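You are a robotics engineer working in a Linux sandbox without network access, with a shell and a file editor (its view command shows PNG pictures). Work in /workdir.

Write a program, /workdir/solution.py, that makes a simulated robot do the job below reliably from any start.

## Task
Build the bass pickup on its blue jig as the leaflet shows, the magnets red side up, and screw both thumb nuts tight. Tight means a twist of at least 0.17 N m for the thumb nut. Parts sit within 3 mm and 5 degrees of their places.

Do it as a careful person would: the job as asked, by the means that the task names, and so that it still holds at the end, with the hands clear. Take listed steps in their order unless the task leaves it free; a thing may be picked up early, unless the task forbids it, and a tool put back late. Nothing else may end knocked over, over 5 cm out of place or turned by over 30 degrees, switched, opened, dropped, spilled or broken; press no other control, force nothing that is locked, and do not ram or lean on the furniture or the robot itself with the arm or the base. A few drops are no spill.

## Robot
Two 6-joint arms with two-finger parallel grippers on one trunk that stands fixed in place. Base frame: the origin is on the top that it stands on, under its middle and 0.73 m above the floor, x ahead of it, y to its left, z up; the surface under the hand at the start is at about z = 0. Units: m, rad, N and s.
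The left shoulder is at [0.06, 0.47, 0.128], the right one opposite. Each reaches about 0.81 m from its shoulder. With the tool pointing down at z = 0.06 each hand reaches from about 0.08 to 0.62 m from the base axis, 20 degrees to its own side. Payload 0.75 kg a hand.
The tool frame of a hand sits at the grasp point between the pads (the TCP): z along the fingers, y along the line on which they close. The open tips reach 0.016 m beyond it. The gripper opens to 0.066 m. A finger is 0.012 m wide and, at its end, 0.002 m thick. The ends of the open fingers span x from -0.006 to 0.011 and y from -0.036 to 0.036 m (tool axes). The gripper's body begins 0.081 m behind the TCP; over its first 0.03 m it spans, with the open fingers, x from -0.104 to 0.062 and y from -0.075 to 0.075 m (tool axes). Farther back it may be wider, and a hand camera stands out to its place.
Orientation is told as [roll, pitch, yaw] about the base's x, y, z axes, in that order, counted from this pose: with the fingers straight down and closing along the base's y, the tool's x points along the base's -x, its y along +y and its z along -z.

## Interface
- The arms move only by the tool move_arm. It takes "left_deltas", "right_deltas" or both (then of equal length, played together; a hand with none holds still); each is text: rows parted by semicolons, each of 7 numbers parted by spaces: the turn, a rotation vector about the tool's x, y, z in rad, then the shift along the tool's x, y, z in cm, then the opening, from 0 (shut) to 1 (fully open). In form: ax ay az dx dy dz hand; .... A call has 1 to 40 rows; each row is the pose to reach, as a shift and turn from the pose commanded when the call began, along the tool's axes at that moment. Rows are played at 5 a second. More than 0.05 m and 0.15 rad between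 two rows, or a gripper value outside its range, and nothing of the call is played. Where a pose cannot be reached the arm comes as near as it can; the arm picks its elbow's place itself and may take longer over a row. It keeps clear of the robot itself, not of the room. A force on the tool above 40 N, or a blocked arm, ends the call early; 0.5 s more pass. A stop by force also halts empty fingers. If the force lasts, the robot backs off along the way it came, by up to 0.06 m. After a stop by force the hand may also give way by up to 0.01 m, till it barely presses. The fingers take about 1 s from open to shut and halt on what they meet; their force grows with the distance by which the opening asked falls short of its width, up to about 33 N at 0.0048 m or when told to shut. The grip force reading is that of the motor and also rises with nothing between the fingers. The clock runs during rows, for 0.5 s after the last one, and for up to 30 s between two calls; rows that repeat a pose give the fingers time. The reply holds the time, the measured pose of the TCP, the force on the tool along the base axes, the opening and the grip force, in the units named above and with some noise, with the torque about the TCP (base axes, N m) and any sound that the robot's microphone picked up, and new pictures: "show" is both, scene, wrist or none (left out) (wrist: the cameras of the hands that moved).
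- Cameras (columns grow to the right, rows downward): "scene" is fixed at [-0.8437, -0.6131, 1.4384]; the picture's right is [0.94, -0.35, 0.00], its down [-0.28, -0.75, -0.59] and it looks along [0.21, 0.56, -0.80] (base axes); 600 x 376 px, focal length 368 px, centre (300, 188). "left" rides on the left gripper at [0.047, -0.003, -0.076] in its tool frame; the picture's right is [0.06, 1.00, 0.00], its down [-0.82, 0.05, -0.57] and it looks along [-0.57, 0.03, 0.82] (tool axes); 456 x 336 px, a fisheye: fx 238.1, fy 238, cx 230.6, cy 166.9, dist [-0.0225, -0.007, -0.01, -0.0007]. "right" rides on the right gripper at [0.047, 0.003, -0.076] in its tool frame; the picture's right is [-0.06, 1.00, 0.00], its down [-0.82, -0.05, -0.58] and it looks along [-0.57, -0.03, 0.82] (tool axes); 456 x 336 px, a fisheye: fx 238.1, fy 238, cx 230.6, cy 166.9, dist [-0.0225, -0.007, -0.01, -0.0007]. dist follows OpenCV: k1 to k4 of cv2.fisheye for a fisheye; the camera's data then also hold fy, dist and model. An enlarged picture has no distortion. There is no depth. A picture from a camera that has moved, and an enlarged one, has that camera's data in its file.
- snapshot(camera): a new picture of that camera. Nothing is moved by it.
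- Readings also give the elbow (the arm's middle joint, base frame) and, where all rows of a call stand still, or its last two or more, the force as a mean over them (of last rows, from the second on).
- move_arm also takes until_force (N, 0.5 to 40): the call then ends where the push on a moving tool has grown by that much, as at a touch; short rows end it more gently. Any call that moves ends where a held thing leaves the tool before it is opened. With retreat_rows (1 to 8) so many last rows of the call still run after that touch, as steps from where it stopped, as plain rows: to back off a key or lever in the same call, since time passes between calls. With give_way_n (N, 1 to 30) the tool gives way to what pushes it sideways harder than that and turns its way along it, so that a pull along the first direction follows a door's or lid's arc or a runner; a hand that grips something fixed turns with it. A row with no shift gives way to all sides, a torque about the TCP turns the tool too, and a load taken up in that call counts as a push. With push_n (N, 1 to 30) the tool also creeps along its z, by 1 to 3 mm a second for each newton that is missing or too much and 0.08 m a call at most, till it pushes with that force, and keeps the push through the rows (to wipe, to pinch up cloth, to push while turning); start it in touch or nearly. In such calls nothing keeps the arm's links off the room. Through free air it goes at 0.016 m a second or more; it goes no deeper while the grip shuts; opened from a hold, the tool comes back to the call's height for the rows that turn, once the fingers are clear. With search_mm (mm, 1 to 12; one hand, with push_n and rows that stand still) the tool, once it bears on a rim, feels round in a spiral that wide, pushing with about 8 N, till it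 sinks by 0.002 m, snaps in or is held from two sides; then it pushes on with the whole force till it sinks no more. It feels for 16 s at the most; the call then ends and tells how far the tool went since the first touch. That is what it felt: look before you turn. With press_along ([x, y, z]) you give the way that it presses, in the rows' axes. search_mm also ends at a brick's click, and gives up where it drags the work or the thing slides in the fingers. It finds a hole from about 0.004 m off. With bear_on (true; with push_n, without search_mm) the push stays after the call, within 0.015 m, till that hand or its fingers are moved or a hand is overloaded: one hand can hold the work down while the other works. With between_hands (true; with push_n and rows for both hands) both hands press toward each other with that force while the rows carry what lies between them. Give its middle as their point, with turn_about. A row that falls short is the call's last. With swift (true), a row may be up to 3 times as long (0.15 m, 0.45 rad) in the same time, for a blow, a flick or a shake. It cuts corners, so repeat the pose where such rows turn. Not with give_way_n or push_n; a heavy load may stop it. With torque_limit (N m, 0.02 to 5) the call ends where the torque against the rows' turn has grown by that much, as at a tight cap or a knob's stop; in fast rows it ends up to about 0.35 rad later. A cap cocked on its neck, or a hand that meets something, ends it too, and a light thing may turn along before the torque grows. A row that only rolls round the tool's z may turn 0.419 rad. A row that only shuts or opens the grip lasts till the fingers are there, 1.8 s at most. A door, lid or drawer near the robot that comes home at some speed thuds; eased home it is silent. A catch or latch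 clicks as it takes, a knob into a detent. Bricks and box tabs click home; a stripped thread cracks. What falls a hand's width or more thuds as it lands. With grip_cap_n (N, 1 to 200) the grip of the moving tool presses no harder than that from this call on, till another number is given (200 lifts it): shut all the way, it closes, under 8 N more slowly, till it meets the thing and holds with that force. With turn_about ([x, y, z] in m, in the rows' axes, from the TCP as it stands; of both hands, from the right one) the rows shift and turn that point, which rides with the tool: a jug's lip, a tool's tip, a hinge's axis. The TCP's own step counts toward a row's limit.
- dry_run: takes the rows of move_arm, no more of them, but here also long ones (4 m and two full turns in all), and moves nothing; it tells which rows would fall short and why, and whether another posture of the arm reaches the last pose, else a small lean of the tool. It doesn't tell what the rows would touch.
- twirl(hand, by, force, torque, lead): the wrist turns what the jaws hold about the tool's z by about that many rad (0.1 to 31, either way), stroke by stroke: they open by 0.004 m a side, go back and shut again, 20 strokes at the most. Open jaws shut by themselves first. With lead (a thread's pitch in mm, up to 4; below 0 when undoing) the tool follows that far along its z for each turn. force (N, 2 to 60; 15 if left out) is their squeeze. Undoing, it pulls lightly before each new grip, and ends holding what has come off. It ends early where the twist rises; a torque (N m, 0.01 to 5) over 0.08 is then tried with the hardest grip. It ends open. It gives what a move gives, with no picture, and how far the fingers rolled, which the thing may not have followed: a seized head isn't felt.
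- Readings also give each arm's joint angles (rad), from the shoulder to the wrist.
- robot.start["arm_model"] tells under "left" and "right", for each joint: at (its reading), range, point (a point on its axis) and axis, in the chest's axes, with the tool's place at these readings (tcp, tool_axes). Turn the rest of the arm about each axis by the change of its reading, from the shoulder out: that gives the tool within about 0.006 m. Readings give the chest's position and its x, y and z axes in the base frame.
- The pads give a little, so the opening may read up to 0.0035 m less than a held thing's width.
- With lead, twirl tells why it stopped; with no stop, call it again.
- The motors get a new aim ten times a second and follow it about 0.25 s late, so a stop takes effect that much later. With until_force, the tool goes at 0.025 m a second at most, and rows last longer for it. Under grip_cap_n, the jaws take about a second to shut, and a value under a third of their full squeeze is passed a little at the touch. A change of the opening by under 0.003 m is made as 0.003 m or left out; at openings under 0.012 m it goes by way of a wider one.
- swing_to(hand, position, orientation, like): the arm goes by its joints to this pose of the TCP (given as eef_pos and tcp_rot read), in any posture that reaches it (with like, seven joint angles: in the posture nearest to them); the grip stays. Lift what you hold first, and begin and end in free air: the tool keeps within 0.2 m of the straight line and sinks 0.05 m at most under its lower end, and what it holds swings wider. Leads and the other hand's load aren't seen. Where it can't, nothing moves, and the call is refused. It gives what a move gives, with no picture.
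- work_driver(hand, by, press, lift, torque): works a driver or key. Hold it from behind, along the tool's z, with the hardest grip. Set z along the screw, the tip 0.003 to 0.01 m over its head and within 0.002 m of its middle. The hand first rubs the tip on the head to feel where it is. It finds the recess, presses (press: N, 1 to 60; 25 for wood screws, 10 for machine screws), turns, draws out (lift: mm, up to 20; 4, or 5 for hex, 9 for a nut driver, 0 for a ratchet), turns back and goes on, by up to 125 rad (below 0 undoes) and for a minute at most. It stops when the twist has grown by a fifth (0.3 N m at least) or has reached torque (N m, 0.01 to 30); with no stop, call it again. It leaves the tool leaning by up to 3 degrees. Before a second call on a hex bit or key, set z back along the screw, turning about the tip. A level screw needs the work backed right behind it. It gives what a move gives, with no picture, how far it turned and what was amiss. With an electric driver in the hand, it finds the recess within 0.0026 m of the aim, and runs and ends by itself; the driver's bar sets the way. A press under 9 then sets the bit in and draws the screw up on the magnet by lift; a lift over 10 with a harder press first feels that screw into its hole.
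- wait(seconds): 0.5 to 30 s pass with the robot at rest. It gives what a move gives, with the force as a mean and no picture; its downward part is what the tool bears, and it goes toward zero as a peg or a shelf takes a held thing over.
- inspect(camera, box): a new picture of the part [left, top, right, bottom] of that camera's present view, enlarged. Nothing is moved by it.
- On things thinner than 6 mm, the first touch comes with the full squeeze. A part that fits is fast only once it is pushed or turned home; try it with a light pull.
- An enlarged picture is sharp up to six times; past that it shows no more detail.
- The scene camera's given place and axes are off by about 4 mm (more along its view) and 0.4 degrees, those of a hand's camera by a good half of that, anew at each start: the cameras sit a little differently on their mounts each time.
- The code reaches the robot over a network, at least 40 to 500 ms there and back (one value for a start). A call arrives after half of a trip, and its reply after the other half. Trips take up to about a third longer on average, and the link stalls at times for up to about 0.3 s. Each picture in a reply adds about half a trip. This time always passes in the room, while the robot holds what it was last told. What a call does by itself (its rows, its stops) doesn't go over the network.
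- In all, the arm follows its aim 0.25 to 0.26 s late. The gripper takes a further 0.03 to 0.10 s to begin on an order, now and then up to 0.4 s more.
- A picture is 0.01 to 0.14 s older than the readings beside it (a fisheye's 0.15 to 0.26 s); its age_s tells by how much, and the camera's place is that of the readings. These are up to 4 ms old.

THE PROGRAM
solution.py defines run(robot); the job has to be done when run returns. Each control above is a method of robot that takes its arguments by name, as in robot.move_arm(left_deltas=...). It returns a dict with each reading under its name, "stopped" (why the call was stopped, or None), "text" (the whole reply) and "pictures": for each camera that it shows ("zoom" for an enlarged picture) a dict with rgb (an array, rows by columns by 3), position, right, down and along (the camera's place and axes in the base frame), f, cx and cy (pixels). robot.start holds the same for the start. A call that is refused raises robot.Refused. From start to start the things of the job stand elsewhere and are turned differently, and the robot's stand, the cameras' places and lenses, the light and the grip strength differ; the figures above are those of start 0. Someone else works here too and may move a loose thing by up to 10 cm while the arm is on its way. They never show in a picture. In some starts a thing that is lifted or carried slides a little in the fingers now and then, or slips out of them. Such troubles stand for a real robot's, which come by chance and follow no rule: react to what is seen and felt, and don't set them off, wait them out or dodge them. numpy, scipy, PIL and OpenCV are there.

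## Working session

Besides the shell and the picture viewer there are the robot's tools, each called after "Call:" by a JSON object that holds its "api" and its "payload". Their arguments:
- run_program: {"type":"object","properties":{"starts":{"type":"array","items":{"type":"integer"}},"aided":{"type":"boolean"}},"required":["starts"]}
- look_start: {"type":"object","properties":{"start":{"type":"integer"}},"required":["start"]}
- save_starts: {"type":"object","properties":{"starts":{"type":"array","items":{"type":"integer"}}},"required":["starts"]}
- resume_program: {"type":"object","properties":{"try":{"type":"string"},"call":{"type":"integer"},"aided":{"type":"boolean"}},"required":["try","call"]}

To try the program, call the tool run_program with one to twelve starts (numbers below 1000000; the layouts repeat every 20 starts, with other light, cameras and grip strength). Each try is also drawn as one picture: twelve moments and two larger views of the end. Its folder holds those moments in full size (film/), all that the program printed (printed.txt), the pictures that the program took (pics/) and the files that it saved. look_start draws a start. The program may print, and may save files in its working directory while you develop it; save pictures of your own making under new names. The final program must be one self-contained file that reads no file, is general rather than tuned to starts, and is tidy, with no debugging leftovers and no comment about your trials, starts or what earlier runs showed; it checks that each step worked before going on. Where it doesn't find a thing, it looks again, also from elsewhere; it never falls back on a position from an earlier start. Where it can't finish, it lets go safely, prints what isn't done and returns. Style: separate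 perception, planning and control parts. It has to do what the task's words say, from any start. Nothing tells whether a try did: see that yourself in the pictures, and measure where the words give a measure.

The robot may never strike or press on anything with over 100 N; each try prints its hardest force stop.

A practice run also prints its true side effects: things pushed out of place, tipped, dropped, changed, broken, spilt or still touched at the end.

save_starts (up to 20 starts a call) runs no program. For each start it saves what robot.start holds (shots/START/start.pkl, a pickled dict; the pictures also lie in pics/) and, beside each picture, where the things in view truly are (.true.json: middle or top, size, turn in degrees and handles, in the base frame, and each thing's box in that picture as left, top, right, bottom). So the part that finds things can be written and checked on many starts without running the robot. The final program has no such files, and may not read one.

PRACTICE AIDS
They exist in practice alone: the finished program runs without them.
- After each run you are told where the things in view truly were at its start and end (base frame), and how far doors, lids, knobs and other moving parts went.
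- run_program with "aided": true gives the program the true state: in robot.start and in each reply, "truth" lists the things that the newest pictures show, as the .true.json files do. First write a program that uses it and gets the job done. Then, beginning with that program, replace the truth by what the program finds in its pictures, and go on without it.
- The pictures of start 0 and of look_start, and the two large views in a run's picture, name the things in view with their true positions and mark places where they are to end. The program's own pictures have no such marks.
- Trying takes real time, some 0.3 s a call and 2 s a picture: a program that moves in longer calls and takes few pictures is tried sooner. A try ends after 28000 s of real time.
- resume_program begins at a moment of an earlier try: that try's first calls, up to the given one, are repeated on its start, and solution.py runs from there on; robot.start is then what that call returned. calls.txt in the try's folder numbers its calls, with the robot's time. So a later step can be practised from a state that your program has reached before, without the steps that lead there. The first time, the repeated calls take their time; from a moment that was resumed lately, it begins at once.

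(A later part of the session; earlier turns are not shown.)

```bash
cd /workdir; cat src/00_head.py src/10_parts.py
```

```text
"""Builds the bass pickup on its jig with two soft arms and their hand cameras.

The file has five parts: geometry, part models, perception, planning and control,
followed by the job itself. Poses are 4 x 4 matrices in the base frame, lengths in m.
"""
import itertools
from dataclasses import dataclass, replace
from functools import cached_property, lru_cache, partial

import cv2
import numpy as np
from scipy.optimize import least_squares
from scipy.spatial import ConvexHull
from scipy.spatial.transform import Rotation

cv2.setNumThreads(1)

# ======================================================================================
# Geometry
# ======================================================================================

MM = 1e-3
DEG = np.pi / 180
UP = np.array([0.0, 0.0, 1.0])
TOOL_DOWN = np.diag([-1.0, 1.0, -1.0])


def pose(rotation=None, position=(0, 0, 0)):
    m = np.eye(4)
    if rotation is not None:
        m[:3, :3] = rotation
    m[:3, 3] = position
    return m


def shift(x=0.0, y=0.0, z=0.0):
    return pose(None, (x, y, z))


def turn(rotvec):
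    return pose(cv2.Rodrigues(np.array(rotvec, float))[0])


def rot_x(angle):
    return turn((angle, 0, 0))


def rot_y(angle):
    return turn((0, angle, 0))


def rot_z(angle):
    return turn((0, 0, angle))


def inverse(m):
    return pose(m[:3, :3].T, -m[:3, :3].T @ m[:3, 3])


def nudge(six):
    """The pose with this shift and rotation vector."""
    return pose(turn(six[3:6])[:3, :3], six[:3])


def rotvec_of(m):
    return Rotation.from_matrix(m[:3, :3]).as_rotvec()


def difference(a, b):
    """The shift and rotation vector that lead from a to b, along a's axes."""
    step = inverse(a) @ b
    return np.r_[step[:3, 3], rotvec_of(step)]


def carry(m, points):
    return np.asarray(points) @ m[:3, :3].T + m[:3, 3]


def unit(v):
    return v / (np.linalg.norm(v, axis=-1, keepdims=True) + 1e-12)


def heading(m):
    return np.arctan2(m[1, 0], m[0, 0])


def tilt(m):
    return np.arccos(np.clip(m[2, 2], -1, 1))


def wrap(angle):
    return (angle + np.pi) % (2 * np.pi) - np.pi


def level(m):
    """The upright pose with the same place and heading."""
    return shift(*m[:3, 3]) @ rot_z(heading(m))


def gap(a, b):
    return np.linalg.norm(a[:3, 3] - b[:3, 3])


def raised(m, height):
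    return shift(z=height) @ m



def angle_about(axis, a, b):
    """The turn about the axis that takes direction a to direction b."""
    return np.arctan2(axis @ np.cross(a, b), a @ b - (a @ axis) * (b @ axis))

# ======================================================================================
# Part models. A part's origin is the middle of its top face, x runs along its length.
# ======================================================================================

BOARD_TOP, HOLDER_TOP, JIG_TOP = 12 * MM, 20 * MM, 40 * MM
REST_HEIGHT = 8 * MM
STUD_X, STUD_TOP = 60 * MM, 27 * MM
POLE_X = np.array([-28.5, -9.5, 9.5, 28.5]) * MM
ROW_Y = 11.6 * MM
PEG_X = 39.5 * MM
SLOT_X = 19.5 * MM


def segment(a, b, contrast=0, rim=False, spacing=2 * MM):
    """Edge samples: point, tangent, contrast (1: the face on the left is the brighter one),
    and whether they show only as a rim against what lies behind the part."""
    a, b = np.array(a, float), np.array(b, float)
    count = max(3, round(np.linalg.norm(b - a) / spacing))
    share = (np.arange(count)[:, None] + 0.75) / (count + 0.5)
    return np.c_[a + share * (b - a), np.tile([*unit(b - a), contrast, rim], (count, 1))]


def rectangle(half_x, half_y, z, x=0.0, hole=False, **kind):
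    corners = [(x + sx * half_x, sy * half_y, z) for sx, sy in ((-1, -1), (1, -1), (1, 1), (-1, 1))]
    corners = corners[::-1] if hole else corners
    return np.vstack([segment(a, b, **kind) for a, b in zip(corners, corners[1:] + corners[:1])])


def uprights(half_x, half_y, top, bottom, **kind):
    return np.vstack([segment((sx * half_x, sy * half_y, top), (sx * half_x, sy * half_y, bottom), **kind)
                      for sx in (-1, 1) for sy in (-1, 1)])


def circle(x, y, z, radius, count=16, hole=False, contrast=0, rim=False):
    a = (np.arange(count) + 0.5) * 2 * np.pi / count
    way = -1 if hole else 1
    return np.c_[x + radius * np.cos(a), y + radius * np.sin(a), np.full(count, z),
                 -way * np.sin(a), way * np.cos(a), np.tile([0, contrast, rim], (count, 1))]


def block(half_x, half_y, top, bottom, x=0.0):
    """Corners of a box."""
    return np.array(list(itertools.product((x - half_x, x + half_x), (-half_y, half_y), (top, bottom))))


def drum(radius, top, bottom, x=0.0):
    """Corners of a prism that stands for a cylinder."""
    return np.vstack([circle(x, 0, z, radius)[:, :3] for z in (top, bottom)])


def bounding_planes(corners):
    """Rows (normal, offset) with normal . p + offset <= 0 inside the corners' hull."""
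    return np.unique(np.round(ConvexHull(corners).equations, 7), axis=0)


def moved_planes(m, planes):
    return planes @ inverse(m)


def blocked(points, eye, planes, margin):
    """Which points the convex body, grown by the margin, hides from the eye."""
    at_point = points @ planes[:, :3].T + planes[:, 3] - margin
    at_eye = planes[:, :3] @ eye + planes[:, 3] - margin
    with np.errstate(divide="ignore", invalid="ignore"):
        crossing = at_point / (at_point - at_eye)
    enter = np.where((at_point > 0) & (at_eye <= 0), crossing, 0.0).max(axis=1)
    leave = np.where((at_point <= 0) & (at_eye > 0), crossing, 1.0).min(axis=1)
    return (enter < leave) & ~((at_point > 0) & (at_eye > 0)).any(axis=1)


class Shape:
    """A thing as the cameras see it (edges, round flanks) and as fingers meet it (convex lumps).

    lies: the attitudes in which it is looked for; doubles: turns that leave it looking much the same;
    two_faced: it may go in either way up.
    """

    def __init__(self, name, edges, lumps, flanks=(), tone="colour", lies=(np.eye(4),), doubles=(),
                 is_round=False, two_faced=False, middle=None):
        self.name = name
        self.edges = np.vstack(edges) if edges else None
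        self.flanks = flanks
        self.lumps = lumps
        self.tone = tone
        self.lies, self.doubles, self.is_round, self.two_faced = lies, doubles, is_round, two_faced
        self.solids = [bounding_planes(lump) for lump in lumps]
        self.corners = np.vstack(lumps)
        self.middle = (self.corners.min(axis=0) + self.corners.max(axis=0)) / 2 if middle is None else np.array(middle)
        self.radius = np.linalg.norm(self.corners - self.middle, axis=1).max()

    def outline(self, eye):
        """The edges that can be seen from the eye, which is given in the part's frame."""
        edges = [self.edges]
        for x, radius, top, bottom in self.flanks:
            towards = eye[:2] - (x, 0)
            spread = np.arccos(min(1.0, radius / (np.linalg.norm(towards) + 1e-9)))
            if spread > 0.3:
                for side in (-1, 1):
                    a = np.arctan2(towards[1], towards[0]) + side * spread
                    px, py = x + radius * np.cos(a), radius * np.sin(a)
                    edges.append(segment((px, py, top), (px, py, bottom), spacing=1.2 * MM))
        edges = np.vstack(edges)
        probes = edges[:, :3] + 3 * MM * edges[:, 7:] * unit(edges[:, :3] - eye)
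        hidden = np.zeros(len(edges), bool)
        for planes in self.solids:
            hidden |= blocked(probes, eye, planes, -0.08 * MM)
        return edges[~hidden]

    def turned(self, m, rotation):
        """The pose m after a turn about the part's middle, in its own axes."""
        return m @ shift(*self.middle) @ rotation @ shift(*-self.middle)

    def lowest(self, m):
        return carry(m, self.corners)[:, 2].min()

    def highest(self, m):
        return carry(m, self.corners)[:, 2].max()

    def twins(self, m):
        """The poses that cannot be told from m."""
        spins = np.array([0, np.pi])
        if self.is_round:
            spins = np.arange(24) * 15 * DEG + (np.arctan2(m[2, 1], m[2, 0]) if abs(m[2, 2]) < 0.999 else 0)
        flips = rolls(0, 180) if self.two_faced else rolls(0)
        return np.array([self.turned(m, rot_z(spin) @ flip) for flip in flips for spin in spins])

    def squared(self, m, slack=5 * DEG):
        """The pose m, laid flat on a face if it nearly is."""
        up = m[2, :3]
        flat = np.sign(up) * (np.abs(up) == np.abs(up).max())
        if self.is_round and not flat[2]:
            flat = unit(up * (1, 1, 0))
        if flat @ up < np.cos(slack):
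            return m
        return self.turned(m, turn(np.cross(flat, up)))

    @cached_property
    def skin(self):
        """Points along the lumps' edges, for clearance checks."""
        points = [self.corners, self.middle[None]]
        for lump in self.lumps:
            pairs = {tuple(sorted(pair)) for face in ConvexHull(lump).simplices for pair in itertools.combinations(face, 2)}
            for a, b in pairs:
                points.append(np.linspace(lump[a], lump[b], 2 + int(np.linalg.norm(lump[a] - lump[b]) / (4 * MM))))
        points = np.vstack(points)
        return points[np.unique(np.round(points / (2 * MM)), axis=0, return_index=True)[1]]


@dataclass(eq=False)
class Thing:
    shape: Shape
    pose: np.ndarray

    @property
    def middle(self):
        return carry(self.pose, self.shape.middle)


def clearance(a, b):
    """About the gap between two things; below zero where they overlap."""
    apart = np.linalg.norm(a.middle - b.middle) - a.shape.radius - b.shape.radius
    if apart > 15 * MM:
        return apart
    relative = inverse(b.pose) @ a.pose
    return min((points @ planes[:, :3].T + planes[:, 3]).max(axis=1).min()
               for points, solids in ((carry(relative, a.shape.skin), b.shape.solids),
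                                      (carry(inverse(relative), b.shape.skin), a.shape.solids))
               for planes in solids)


def rolls(*degrees):
    return [rot_x(angle * DEG) for angle in degrees]


def ear(side):
    """Edges of one of the cover's ears."""
    corners = np.array([(46.9 * side, -10, -13.5), (70 * side, -10, -13.5), (70 * side, 10, -13.5), (46.9 * side, 10, -13.5)])
    return np.vstack([segment(a, b) for a, b in zip(corners * MM, corners[1:] * MM)]
                     + [circle(side * STUD_X, 0, -13.5 * MM, 3.6 * MM, 12, True)])


JIG = Shape(
    "jig",
    [rectangle(85.1 * MM, 45.1 * MM, z * MM, contrast=1, rim=True, spacing=3 * MM) for z in (-2.8, -21.8)]
    + [circle(x, 0, 24.3 * MM, 3.1 * MM, 10, contrast=-1, rim=True) for x in (-STUD_X, STUD_X)],
    [np.vstack([block(85.1 * MM, 45.1 * MM, -2.8 * MM, -21.8 * MM), block(81.6 * MM, 41.6 * MM, 0, 0)])]
    + [drum(3 * MM, STUD_TOP, 0, x) for x in (-STUD_X, STUD_X)],
    [(x, 3.1 * MM, 23 * MM, 14 * MM) for x in (-STUD_X, STUD_X)], tone="blue", middle=(0, 0, 0))

HOLDER = Shape(
    "wooden holder",
    [rectangle(87.5 * MM, 42 * MM, 0, spacing=3 * MM)]
    + [circle(x * MM, y * MM, 0, 5.25 * MM, 16, True, 1) for x in (-67.5, -22.5, 22.5, 67.5) for y in (-25, 25)],
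    [block(87.5 * MM, 42 * MM, 0, -8 * MM)])

PLATE = Shape(
    "baseplate",
    [rectangle(70 * MM, 25 * MM, -1.1 * MM, spacing=3 * MM)] + [circle(x, 0, 0, 3.35 * MM, 14, True) for x in (-STUD_X, STUD_X)],
    [block(70 * MM, 25 * MM, 0, -2.5 * MM)], two_faced=True)

FRAME = Shape(
    "spacer frame",
    [rectangle(70 * MM, 25 * MM, 0, contrast=1, spacing=3 * MM)]
    + [circle(x, y, 0, 5.1 * MM, 16, True, 1) for x in POLE_X for y in (-ROW_Y, ROW_Y)]
    + [circle(x, y, 0, 2.2 * MM, 8, True, 1) for x in (-PEG_X, PEG_X) for y in (-ROW_Y, ROW_Y)]
    + [circle(x, 0, 0, 3.25 * MM, 12, True, 1) for x in (-STUD_X, STUD_X)]
    + [rectangle(17.35 * MM, 4.35 * MM, 0, x, True, contrast=1) for x in (-SLOT_X, SLOT_X)],
    [block(70 * MM, 25 * MM, 0, -8 * MM)], two_faced=True)

MAGNET = Shape(
    "bar magnet",
    [rectangle(16.35 * MM, 3.35 * MM, 0, contrast=1, spacing=1.2 * MM)]
    + [rectangle(16.85 * MM, 3.85 * MM, z, rim=True) for z in (-0.2 * MM, -7.8 * MM)],
    [block(16.85 * MM, 3.85 * MM, 0, -7.8 * MM)], doubles=rolls(90, 180, 270))

COIL = Shape(
    "wound coil",
    [rectangle(44 * MM, 11 * MM, z * MM, spacing=3 * MM) for z in (0, -14)]
    + [rectangle(44 * MM, 11 * MM, z * MM, spacing=6 * MM) for z in (-1.5, -12.5)]
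    + [rectangle(41.5 * MM, 10 * MM, z * MM, spacing=6 * MM) for z in (-1.5, -12.5)]
    + [uprights(41.5 * MM, 10 * MM, -1.5 * MM, -12.5 * MM)]
    + [circle(x, 0, z, 5.05 * MM, 16, True) for x in POLE_X for z in (0, -14 * MM)]
    + [circle(x, 0, z * MM, r * MM, 10) for x in (-PEG_X, PEG_X) for z, r in ((-17.1, 1.9), (-14.1, 1.95))],
    [block(41.5 * MM, 10 * MM, -1.5 * MM, -12.5 * MM)]
    + [block(44 * MM, 11 * MM, z * MM, (z - 1.5) * MM) for z in (0, -12.5)]
    + [drum(1.9 * MM, -14 * MM, -17.9 * MM, x) for x in (-PEG_X, PEG_X)],
    [(x, 1.9 * MM, -14.3 * MM, -17 * MM) for x in (-PEG_X, PEG_X)],
    lies=rolls(0, 20, -20, 40, -40, 90), doubles=rolls(180), middle=(0, 0, -7 * MM))

POLE = Shape(
    "pole piece",
    [circle(0, 0, z * MM, r * MM, 20) for z, r in ((0, 3.73), (-1.05, 4.72), (-23.95, 4.72), (-25, 3.73))],
    [np.vstack([drum(3.73 * MM, 0, -25 * MM), drum(4.72 * MM, -1.05 * MM, -23.95 * MM)])],
    [(0, 4.72 * MM, -1.5 * MM, -23.5 * MM)], lies=rolls(0, 90), is_round=True, two_faced=True)

COVER = Shape(
    "pickup cover",
    [rectangle(46.9 * MM, 25.4 * MM, z, spacing=3 * MM) for z in (0, -16 * MM)]
    + [circle(x, y, 0, 5.5 * MM, 16, True) for x in POLE_X for y in (-ROW_Y, ROW_Y)] + [ear(-1), ear(1)],
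    [block(46.9 * MM, 25.4 * MM, 0, -16 * MM), block(70 * MM, 10 * MM, -13.5 * MM, -16 * MM)])

NUT = Shape(
    "thumb nut",
    [circle(0, 0, z * MM, 11.8 * MM, 30) for z in (-0.3, -9.5)]
    + [circle(0, 0, z * MM, 3.3 * MM, 16, True) for z in (0, -26)] + [circle(0, 0, -25.7 * MM, 6 * MM, 20)],
    [drum(11.8 * MM, 0, -9.5 * MM), drum(6 * MM, -9.5 * MM, -26 * MM)],
    [(0, 11.8 * MM, -1 * MM, -9 * MM), (0, 6 * MM, -11 * MM, -25 * MM)], lies=rolls(0, 70, 90, 180), is_round=True)

HAND = Shape("hand", [], [block(83 * MM, 75 * MM, -81 * MM, -115 * MM, -21 * MM),
                          block(21 * MM, 25 * MM, -62 * MM, -81 * MM, 50 * MM)])

FINGERTIP = np.array([3.55, 0, 16.0]) * MM      # midway between the fingers' ends, in the tool frame


def finger_corner(width, side, near, outer, back):
    """A corner of a wedge finger's cross-section, so far back from its end."""
    x = 5.0 * MM + 0.19 * back if near else -5.0 * MM - 0.355 * back
    y = width / 2 - 0.1 * MM + 0.1 * back + outer * (1.7 * MM + 0.375 * back)
    return FINGERTIP + (x, side * y, -back)


def fingers(width):
    """Both fingers at this opening, in the tool frame."""
    return finger_pair(round(width, 4))


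@lru_cache(maxsize=512)
def finger_pair(width):
    edges, lumps = [], []
    for side in (-1, 1):
        corner = partial(finger_corner, width, side)
        edges += [segment(corner(1, 0, 0), corner(0, 0, 0), spacing=0.8 * MM),
                  segment(corner(1, 0, 0), corner(1, 1, 0)),
                  segment(corner(0, 0, 0), corner(0, 0, 35 * MM), spacing=1.2 * MM),
                  segment(corner(1, 1, 0), corner(1, 1, 25 * MM), spacing=1.2 * MM)]
        lumps.append(np.array([corner(*c) for c in itertools.product((0, 1), (0, 1), (0, 75 * MM))]))
    return Shape("fingers", edges, lumps)


@dataclass(eq=False)
class Seat:
    """A part's place on the jig, and how it gets there.

    entry: how high above its place it first meets its guide; catch: how far it has to be in
    before it may be let go; guide: the seat of the part that guides it, or None for the jig.
    """
    shape: Shape
    offset: np.ndarray
    entry: float
    catch: float
    guide: "Seat" = None


def leaflet_order():
    plate = Seat(PLATE, shift(z=2.5 * MM), STUD_TOP, 18 * MM)
    frame = Seat(FRAME, shift(z=10.5 * MM), STUD_TOP - 2.5 * MM, 18 * MM)
    magnets = [Seat(MAGNET, shift(x, 0, 10.5 * MM), 8 * MM, 2.5 * MM, frame) for x in (-SLOT_X, SLOT_X)]
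    coils = [Seat(COIL, shift(0, y, 24.5 * MM), 4 * MM, 0.5 * MM, frame) for y in (ROW_Y, -ROW_Y)]
    poles = [Seat(POLE, coil.offset @ shift(x, 0, 3 * MM), 22 * MM, 8 * MM, coil) for x in POLE_X for coil in coils]
    cover = Seat(COVER, shift(z=26.5 * MM), STUD_TOP - 10.5 * MM, 15 * MM)
    nuts = [Seat(NUT, shift(x, 0, 39 * MM), STUD_TOP - 13 * MM, 0) for x in (-STUD_X, STUD_X)]
    return [plate, frame, *magnets, *coils, *poles, cover, *nuts]


SEATS = leaflet_order()
```

```bash
cd /workdir; cat src/20_vision.py src/25_search.py
```

```text
# ======================================================================================
# Perception
# ======================================================================================

def camera_pose(picture):
    axes = np.array([picture["right"], picture["down"], picture["along"]]).T
    return pose(Rotation.from_matrix(axes).as_matrix(), picture["position"])


class Lens:
    """Maps points in a camera's frame to pixels: a pinhole, or a fisheye if dist is given."""

    def __init__(self, picture):
        self.focal = picture["f"]
        self.centre = np.array([picture["cx"], picture["cy"]]) - 0.5
        self.dist = picture.get("dist")
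        self.size = np.array(picture["rgb"].shape[1::-1])

    def pixels(self, points):
        if self.dist is None:
            return points[..., :2] / np.maximum(points[..., 2:], 1e-3) * self.focal + self.centre
        radius = np.hypot(points[..., 0], points[..., 1]) + 1e-12
        angle = np.arctan2(radius, points[..., 2])
        bent = angle * np.polyval(np.r_[self.dist[::-1], 1.0], angle ** 2)
        return points[..., :2] * (self.focal * bent / radius)[..., None] + self.centre

    def holds(self, pixels, border=2):
        return ((pixels >= border) & (pixels <= self.size - 1 - border)).all(axis=-1)


def sample(image, pixels):
    grid = pixels.astype(np.float32)
    values = cv2.remap(image, grid[..., 0], grid[..., 1], cv2.INTER_LINEAR, borderMode=cv2.BORDER_REPLICATE)
    return values.reshape(*pixels.shape[:-1], -1)


def grain_of(image, faint):
    """Each pixel's edge direction as (cos 2a, sin 2a), weighted by how clear the edge is."""
    gx, gy = (np.atleast_3d(cv2.Sobel(image, cv2.CV_32F, *d, scale=1 / 8)) for d in ((1, 0), (0, 1)))
    doubled = np.dstack([(gx * gx - gy * gy).sum(axis=2), 2 * (gx * gy).sum(axis=2)])
    return doubled / ((gx * gx + gy * gy).sum(axis=2, keepdims=True) + (2 * faint) ** 2)


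class Tones:
    """A picture prepared for finding edges: in all its colours, or by blueness alone."""

    def __init__(self, rgb, tone):
        image = cv2.GaussianBlur(16 * np.sqrt(rgb.astype(np.float32) + 6), (0, 0), 0.7)
        if tone == "blue":
            image = 200 * (image[..., 2:] - image[..., :1]) / image.mean(axis=2, keepdims=True)
        self.image = image
        self.faint = max(1.2, 1.1 * np.median(np.linalg.norm(image[:, 2:] - image[:, :-2], axis=2)))

    @cached_property
    def grain(self):
        return grain_of(self.image, self.faint)


class View:
    """A hand camera's picture, with the posture and finger opening it was taken at."""

    def __init__(self, picture, linkage, q, width):
        self.rgb = picture["rgb"]
        self.lens = Lens(picture)
        self.linkage, self.q, self.width = linkage, q, width
        self.tones = lru_cache(partial(Tones, self.rgb))
        self.others = []
        self.locate()

    def locate(self):
        """Places the view by the present calibration."""
        self.tool = self.linkage.true_tool(self.q)
        self.camera = self.tool @ self.linkage.true_mount()
        self.from_base = inverse(self.camera)
        self.eye = self.camera[:3, 3]

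    def pixels(self, points):
        return self.lens.pixels(carry(self.from_base, points))

    def _screens(self):
        return self.others + [Thing(fingers(self.width), self.tool)]

    def sees(self, points, past=None):
        """Which points are in the picture and not behind a finger or another known thing."""
        seen = self.lens.holds(self.pixels(points))
        if not seen.any():
            return seen
        rays = unit(points - self.eye)
        for thing in self._screens():
            middle = thing.middle - self.eye
            if thing.shape is not past and (rays @ middle).max() ** 2 > middle @ middle - thing.shape.radius ** 2:
                for planes in thing.shape.solids:
                    seen &= ~blocked(points, self.eye, moved_planes(thing.pose, planes), 0.4 * MM)
        return seen

    def uncovered(self):
        """A mask that is 1 away from the fingers and the known things."""
        mask = np.ones(self.rgb.shape[:2], np.uint8)
        for thing in self._screens():
            for lump in thing.shape.lumps:
                points = carry(self.from_base @ thing.pose, lump)
                if points[:, 2].min() > 0.002:
                    cv2.fillConvexPoly(mask, cv2.convexHull(self.lens.pixels(points).round().astype(np.int32)), 0)
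        return cv2.erode(mask, np.ones((9, 9)))

    def edges_of(self, shape, m):
        edges = shape.outline(carry(inverse(m), self.eye))
        return edges[self.sees(carry(m, edges[:, :3]), shape if shape.name == "fingers" else None)]

    def trace(self, edges, m):
        """Pixels of the edge samples, and the unit normals that point to their right."""
        at = self.pixels(carry(m, edges[:, :3]))
        along = unit(self.pixels(carry(m, edges[:, :3] + 1e-4 * edges[:, 3:6])) - at)
        return at, np.c_[-along[:, 1], along[:, 0]]

    def snap(self, shape, edges, m, reach):
        """Looks across each edge sample for the picture's edge: pixel, normal, clearness."""
        tones = self.tones(shape.tone)
        at, normal = self.trace(edges, m)
        along = np.c_[normal[:, 1], -normal[:, 0]]
        offsets = np.arange(-np.ceil(reach) - 1, np.ceil(reach) + 1.1, 0.5)
        lines = at[:, None] + normal[:, None] * offsets[:, None]
        profile = sum(sample(tones.image, lines + k * along[:, None]) for k in (-1, 0, 1)) / 3
        change = (profile[:, 2:] - profile[:, :-2]) / tones.faint
        strength = np.linalg.norm(change, axis=2) * (edges[:, 6:7] * change.sum(axis=2) <= 0)
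        before, here, after = strength[:, :-2], strength[:, 1:-1], strength[:, 2:]
        offsets = offsets[2:-2]
        peaks = here * ((here >= after) & (here > before))
        merit = peaks / (peaks + 4) * np.exp(-0.5 * (offsets / (0.7 * reach)) ** 2)
        best = (np.arange(len(edges)), np.argmax(merit, axis=1))
        bend = np.minimum(before[best] - 2 * here[best] + after[best], -1e-6)
        offset = offsets[best[1]] + np.clip(0.25 * (before[best] - after[best]) / bend, -0.25, 0.25)
        return at + normal * offset[:, None], normal, peaks[best]

    def scale_at(self, point):
        """Pixels per metre at this point."""
        return self.lens.focal / max(0.02, carry(self.from_base, point)[2])


@dataclass(eq=False)
class Sighting(Thing):
    """A shape's fitted pose, and the share of its visible edges that the pictures bear out."""
    score: float
    count: int
    covariance: np.ndarray


def fit(views, shape, start, spread, reach=2 * MM, prior=None, shares=(1.0, 0.7, 0.45, 0.25, 0.0)):
    """Pulls a shape onto the pictures' edges. Spread: how far it may be from the prior, per axis."""
    prior = start if prior is None else prior
    spread = np.maximum(spread, 1e-6)
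    m = start
    for share in shares:
        found = []
        for view in views:
            edges = view.edges_of(shape, m)
            if len(edges):
                span = np.clip(share * reach * view.scale_at(m[:3, 3]), 2.0, 40.0)
                found.append((view, edges, span, *view.snap(shape, edges, m, span)))
        if not found:
            return Sighting(shape, m, 0.0, 0, np.diag(spread ** 2))

        def misses(trial):
            return np.concatenate([((view.pixels(carry(trial, edges[:, :3])) - at) * normal).sum(axis=1)
                                   for view, edges, _, at, normal, _ in found])

        clear = np.concatenate([clearness for *_, clearness in found])
        trust = np.clip((clear - 1) / 3, 0, 1)
        softness = np.concatenate([np.full(len(edges), max(0.45, span / 5)) for _, edges, span, *_ in found])
        miss = misses(m)
        slopes = np.array([(misses(m @ nudge(1e-5 * e)) - miss) / 1e-5 for e in np.eye(6)]).T
        away = difference(prior, m)
        step = np.zeros(6)
        for widen in (2.5, 1.5, 1.0, 1.0):
            weights = trust / (1 + ((miss + slopes @ step) / (widen * softness)) ** 2) ** 2 / (3 * softness) ** 2
            covariance = np.linalg.inv(slopes.T @ (weights[:, None] * slopes) + np.diag(spread ** -2.0))
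            step = -covariance @ (slopes.T @ (weights * miss) + away / spread ** 2)
        m = m @ nudge(step)
    hits = np.clip(clear - 1, 0, 1) * np.exp(-0.5 * (misses(m) / 0.9) ** 2)
    return Sighting(shape, m, float(hits.mean()), len(hits), covariance)


def slide(view, shape, poses, span, blur=1.0):
    """Of these poses, each shifted across the picture by up to span, the one that suits it best."""
    scale = view.scale_at(poses[0][:3, 3])
    stride = max(1, int(blur))
    ticks = np.arange(-int(span * scale / stride), int(span * scale / stride) + 1) * stride
    border = ticks[-1] + 1
    grain = cv2.GaussianBlur(view.tones(shape.tone).grain, (0, 0), blur)
    grain = cv2.copyMakeBorder(grain, border, border, border, border, cv2.BORDER_CONSTANT)
    best, best_pose = -np.inf, poses[0]
    for m in poses:
        edges = view.edges_of(shape, m)
        at, normal = view.trace(edges, m)
        merit = np.zeros((len(ticks), len(ticks)), np.float32)
        for (x, y), (nx, ny) in zip(np.round(at).astype(int) + 1, normal):
            patch = grain[y:y + 2 * border - 1:stride, x:x + 2 * border - 1:stride]
            merit += patch @ np.float32([nx * nx - ny * ny, 2 * nx * ny])
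        row, column = np.unravel_index(np.argmax(merit), merit.shape)
        if merit[row, column] / (len(edges) + 30) > best:
            best = merit[row, column] / (len(edges) + 30)
            best_pose = shift(*view.camera[:3, :2] @ (ticks[column], ticks[row]) / scale) @ m
    return best_pose


LOOSE = np.r_[[0.02] * 3, [0.1] * 3]
ROUGH = np.r_[[4 * MM] * 3, [0.15] * 3]
CLOSE = np.r_[[0.7 * MM] * 3, [0.01] * 3]


def acquire(view, shape, rough, span, swing=0.0, axis=UP, spread=LOOSE, blur=2.0):
    """Fits a shape that may be off by this span, and by this swing about an axis."""
    turns = np.linspace(-swing, swing, 1 + 2 * round(swing / 0.035))
    m = slide(view, shape, [shape.turned(rough, turn(a * axis @ rough[:3, :3])) for a in turns], span, blur)
    reach = np.clip(7 / view.scale_at(m[:3, 3]), 1.2 * MM, 3 * MM)
    return fit([view], shape, fit([view], shape, m, spread, reach).pose, spread, reach / 3)


def spread_at(m, along, height, tip, swing):
    """Spreads along and about a pose's own axes, from those along and about the base's."""
    return np.sqrt(np.r_[np.square([along, along, height]) @ m[:3, :3] ** 2, np.square([tip, tip, swing]) @ m[:3, :3] ** 2])


def redness(views, m):
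    """How red the top of a magnet at this pose shows: 1 to -1 from each view that sees it."""
    points = carry(m, [(x * MM, 0, 0.1 * MM) for x in np.linspace(-14, 14, 15)])
    votes = 0.0
    for view in views:
        seen = view.sees(points)
        if unit(view.eye - m[:3, 3]) @ m[:3, 2] > 0.25 and seen.sum() > 3:
            red, green, blue = np.median(sample(view.rgb, view.pixels(points[seen])[None])[0], axis=0)
            votes += np.clip(8 * (red - max(green, blue)) / (red + 10) - 2.2, -1, 1)
    return votes


def right_way_up(views, found):
    """Of a sighting and its doubles, the one that the views bear out best."""
    shape = found.shape
    starts = [found.pose] + [shape.turned(found.pose, double) for double in shape.doubles]
    if shape is MAGNET:
        return fit(views, shape, max(starts, key=partial(redness, views)), CLOSE, 0.6 * MM)
    return max((fit(views, shape, m, CLOSE, 0.5 * MM) for m in starts), key=lambda s: (s.score - 0.35) * s.count)


class Relief:
    """The views' edges, gathered on a stack of level grids. What stands in a grid's plane
    falls on the same cells from every view, so a part's edges can be looked up there."""

    WAYS = 8

    def __init__(self, views, tone, low, high, cell):
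        self.low, self.cell = np.array(low, float), cell
        self.steps = np.array([cell, cell, 2 * cell])
        nx, ny, nz = np.ceil((high - self.low) / self.steps).astype(int) + 1
        total = np.zeros((nz, nx, ny, 3), np.float32)
        for view in views:
            self._gather(view, tone, total)
        mean = total[..., :2] / (total[..., 2:] + 0.7)
        angles = 2 * np.pi * np.arange(self.WAYS) / self.WAYS
        self.layers = [(mean @ np.float32([np.cos(a), -np.sin(a)]) * 60).astype(np.int16) for a in angles]

    def _gather(self, view, tone, total):
        """Lays the view flat on the middle grid, and from there onto the others."""
        middle = self.low[2] + self.steps[2] * len(total) / 2
        origin = view.eye[:2] - 0.3
        ticks = np.arange(0, 0.6, self.cell / 2)
        x, y = np.meshgrid(origin[0] + ticks, origin[1] + ticks, indexing="ij")
        pixels = view.pixels(np.dstack([x, y, np.full_like(x, middle)]))
        tones = view.tones(tone)
        open_ground = view.lens.holds(pixels, 4) & (sample(view.uncovered(), pixels)[..., 0] == 1)
        grain = grain_of(sample(tones.image, pixels), tones.faint) * open_ground[..., None]
        flat = np.dstack([2 * cv2.GaussianBlur(grain, (0, 0), 1.5), open_ground]).astype(np.float32)
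        for k, layer in enumerate(total):
            scale = (view.eye[2] - middle) / (view.eye[2] - self.low[2] - k * self.steps[2])
            x0, y0 = (view.eye[:2] + scale * (self.low[:2] - view.eye[:2]) - origin) / (self.cell / 2)
            warp = np.array([[2 * scale, 0, y0], [0, 2 * scale, x0]])
            layer += cv2.warpAffine(flat, warp, layer.shape[1::-1], flags=cv2.INTER_LINEAR | cv2.WARP_INVERSE_MAP)

    def _stencil(self, shape, m):
        """Cells and directions of the edges that show from above; no one direction may outweigh the rest."""
        edges = [shape.outline(carry(inverse(m), UP))]
        if shape.is_round and abs(m[2, 2]) > 0.9:
            edges += [circle(x, 0, z, radius, 12) for x, radius, top, bottom in shape.flanks
                      for z in np.arange(bottom, top - 2 * MM, 5 * MM)]
        edges = np.vstack(edges)
        along = edges[:, 3:6] @ m[:3, :3].T
        ways = np.round(np.arctan2(along[:, 1], along[:, 0]) * self.WAYS / np.pi) % self.WAYS
        stencil = np.c_[np.round(carry(m, edges[:, :3]) / self.steps), ways][np.abs(along[:, 2]) < 0.7].astype(int)
        stencil = stencil[np.unique(stencil // (2, 2, 1, 2), axis=0, return_index=True)[1]]
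        groups = [stencil[stencil[:, 3] == way] for way in range(self.WAYS)]
        most = max(6, len(stencil) // 6)
        return np.vstack([group[::1 + len(group) // most] for group in groups])

    def match(self, shape, attitudes, rise):
        """Places for the shape, best first, with its lowest point up to rise above the lowest grid."""
        pad = int(shape.radius / self.cell) + 2
        depth, nx, ny = self.layers[0].shape
        best, which = np.zeros((nx - 2 * pad, ny - 2 * pad), np.float32), np.zeros((2, nx - 2 * pad, ny - 2 * pad), int)
        poses = [raised(m, -shape.lowest(m)) for m in (attitude @ shift(*-shape.middle) for attitude in attitudes)]
        for index, m in enumerate(poses):
            stencil = self._stencil(shape, m)
            levels = min(int(rise / self.steps[2]) + 1, depth - stencil[:, 2].max())
            merit = np.zeros((levels, *best.shape), np.int16)
            for i, j, k, way in stencil:
                merit += self.layers[way][k:k + levels, pad + i:nx - pad + i, pad + j:ny - pad + j]
            top = merit.max(axis=0) / np.float32(len(stencil) + 10)
            better = top > best
            best[better], which[0, better], which[1, better] = top[better], index, merit[:, better].argmax(axis=0)
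        peaks = np.argwhere((best == cv2.dilate(best, np.ones((7, 7)))) & (best > 0))
        peaks = peaks[np.argsort(-best[tuple(peaks.T)])[:200]]
        return [shift(*self.low + self.steps * (i + pad, j + pad, which[1, i, j])) @ poses[which[0, i, j]] for i, j in peaks]


def attitudes_of(shape, lies, cell):
    """Each way of lying, turned about the upright in steps of about a cell at the shape's ends."""
    count = int(np.pi * shape.radius / (1.6 * cell))
    attitudes = []
    for lie in lies:
        if shape.is_round and abs(lie[2, 2]) > 0.99:
            attitudes.append(lie)
        else:
            halves = 2 if shape is NUT else 1
            attitudes += [rot_z(np.pi * k / count) @ lie for k in range(halves * count)]
    return attitudes


def examine(views, shape, start):
    """Fits a shape to all views that show it; each view is then scored with some slack of its own."""
    views = [view for view in views if len(view.edges_of(shape, start)) > 15]
    found = fit(views, shape, fit(views, shape, start, ROUGH, 2.5 * MM).pose, ROUGH, 1.2 * MM)
    apart = [fit([view], shape, found.pose, CLOSE, 0.8 * MM, shares=(1.0, 0.0)) for view in views]
    count = sum(sighting.count for sighting in apart)
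    score = sum(sighting.score * sighting.count for sighting in apart) / (count + 20)
    return Sighting(shape, found.pose, score, count, found.covariance)


def search(views, shape, low, high, count, lies=None):
    """Sightings, best first, of a shape whose middle is over the box and whose foot is in it."""
    cell = float(np.clip(shape.radius / 20, 1.25 * MM, 2.5 * MM))
    lies = shape.lies if lies is None else lies
    tallest = max(np.ptp(carry(lie, shape.corners)[:, 2]) for lie in lies)
    border = np.array([1, 1, 0]) * (shape.radius + 3 * cell)
    relief = Relief(views, shape.tone, low - border, high + border + UP * tallest, cell)
    starts = relief.match(shape, attitudes_of(shape, lies, cell), high[2] - low[2])
    free = (m for m in starts if all(clearance(Thing(shape, m), other) > -2.5 * MM for other in views[0].others))
    return sorted((examine(views, shape, m) for m in itertools.islice(free, count)), key=lambda found: -found.score)


def free_spots(views, jig):
    """Spots on the board near the jig where the views show no edges."""
    cell = 2 * MM
    x, y = np.meshgrid(np.arange(-0.25, 0.25, cell), np.arange(-0.15, 0.16, cell))
    points = carry(level(jig), np.dstack([x, y, np.full_like(x, BOARD_TOP - jig[2, 3])]))
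    edgy, seen = np.zeros((2, *x.shape))
    for view in views:
        pixels, tones = view.pixels(points), view.tones("colour")
        inside = view.lens.holds(pixels, 4) & (sample(view.uncovered(), pixels)[..., 0] == 1)
        edgy += inside * (np.linalg.norm(grain_of(sample(tones.image, pixels), 2 * tones.faint), axis=2) > 0.5)
        seen += inside
    room = cell * cv2.distanceTransform(np.pad((seen > 1) & (edgy < 0.6 * seen), 1).astype(np.uint8), cv2.DIST_L2, 5)[1:-1, 1:-1]
    return list(points[::10, ::10][room[::10, ::10] > 22 * MM][:, :2])
```

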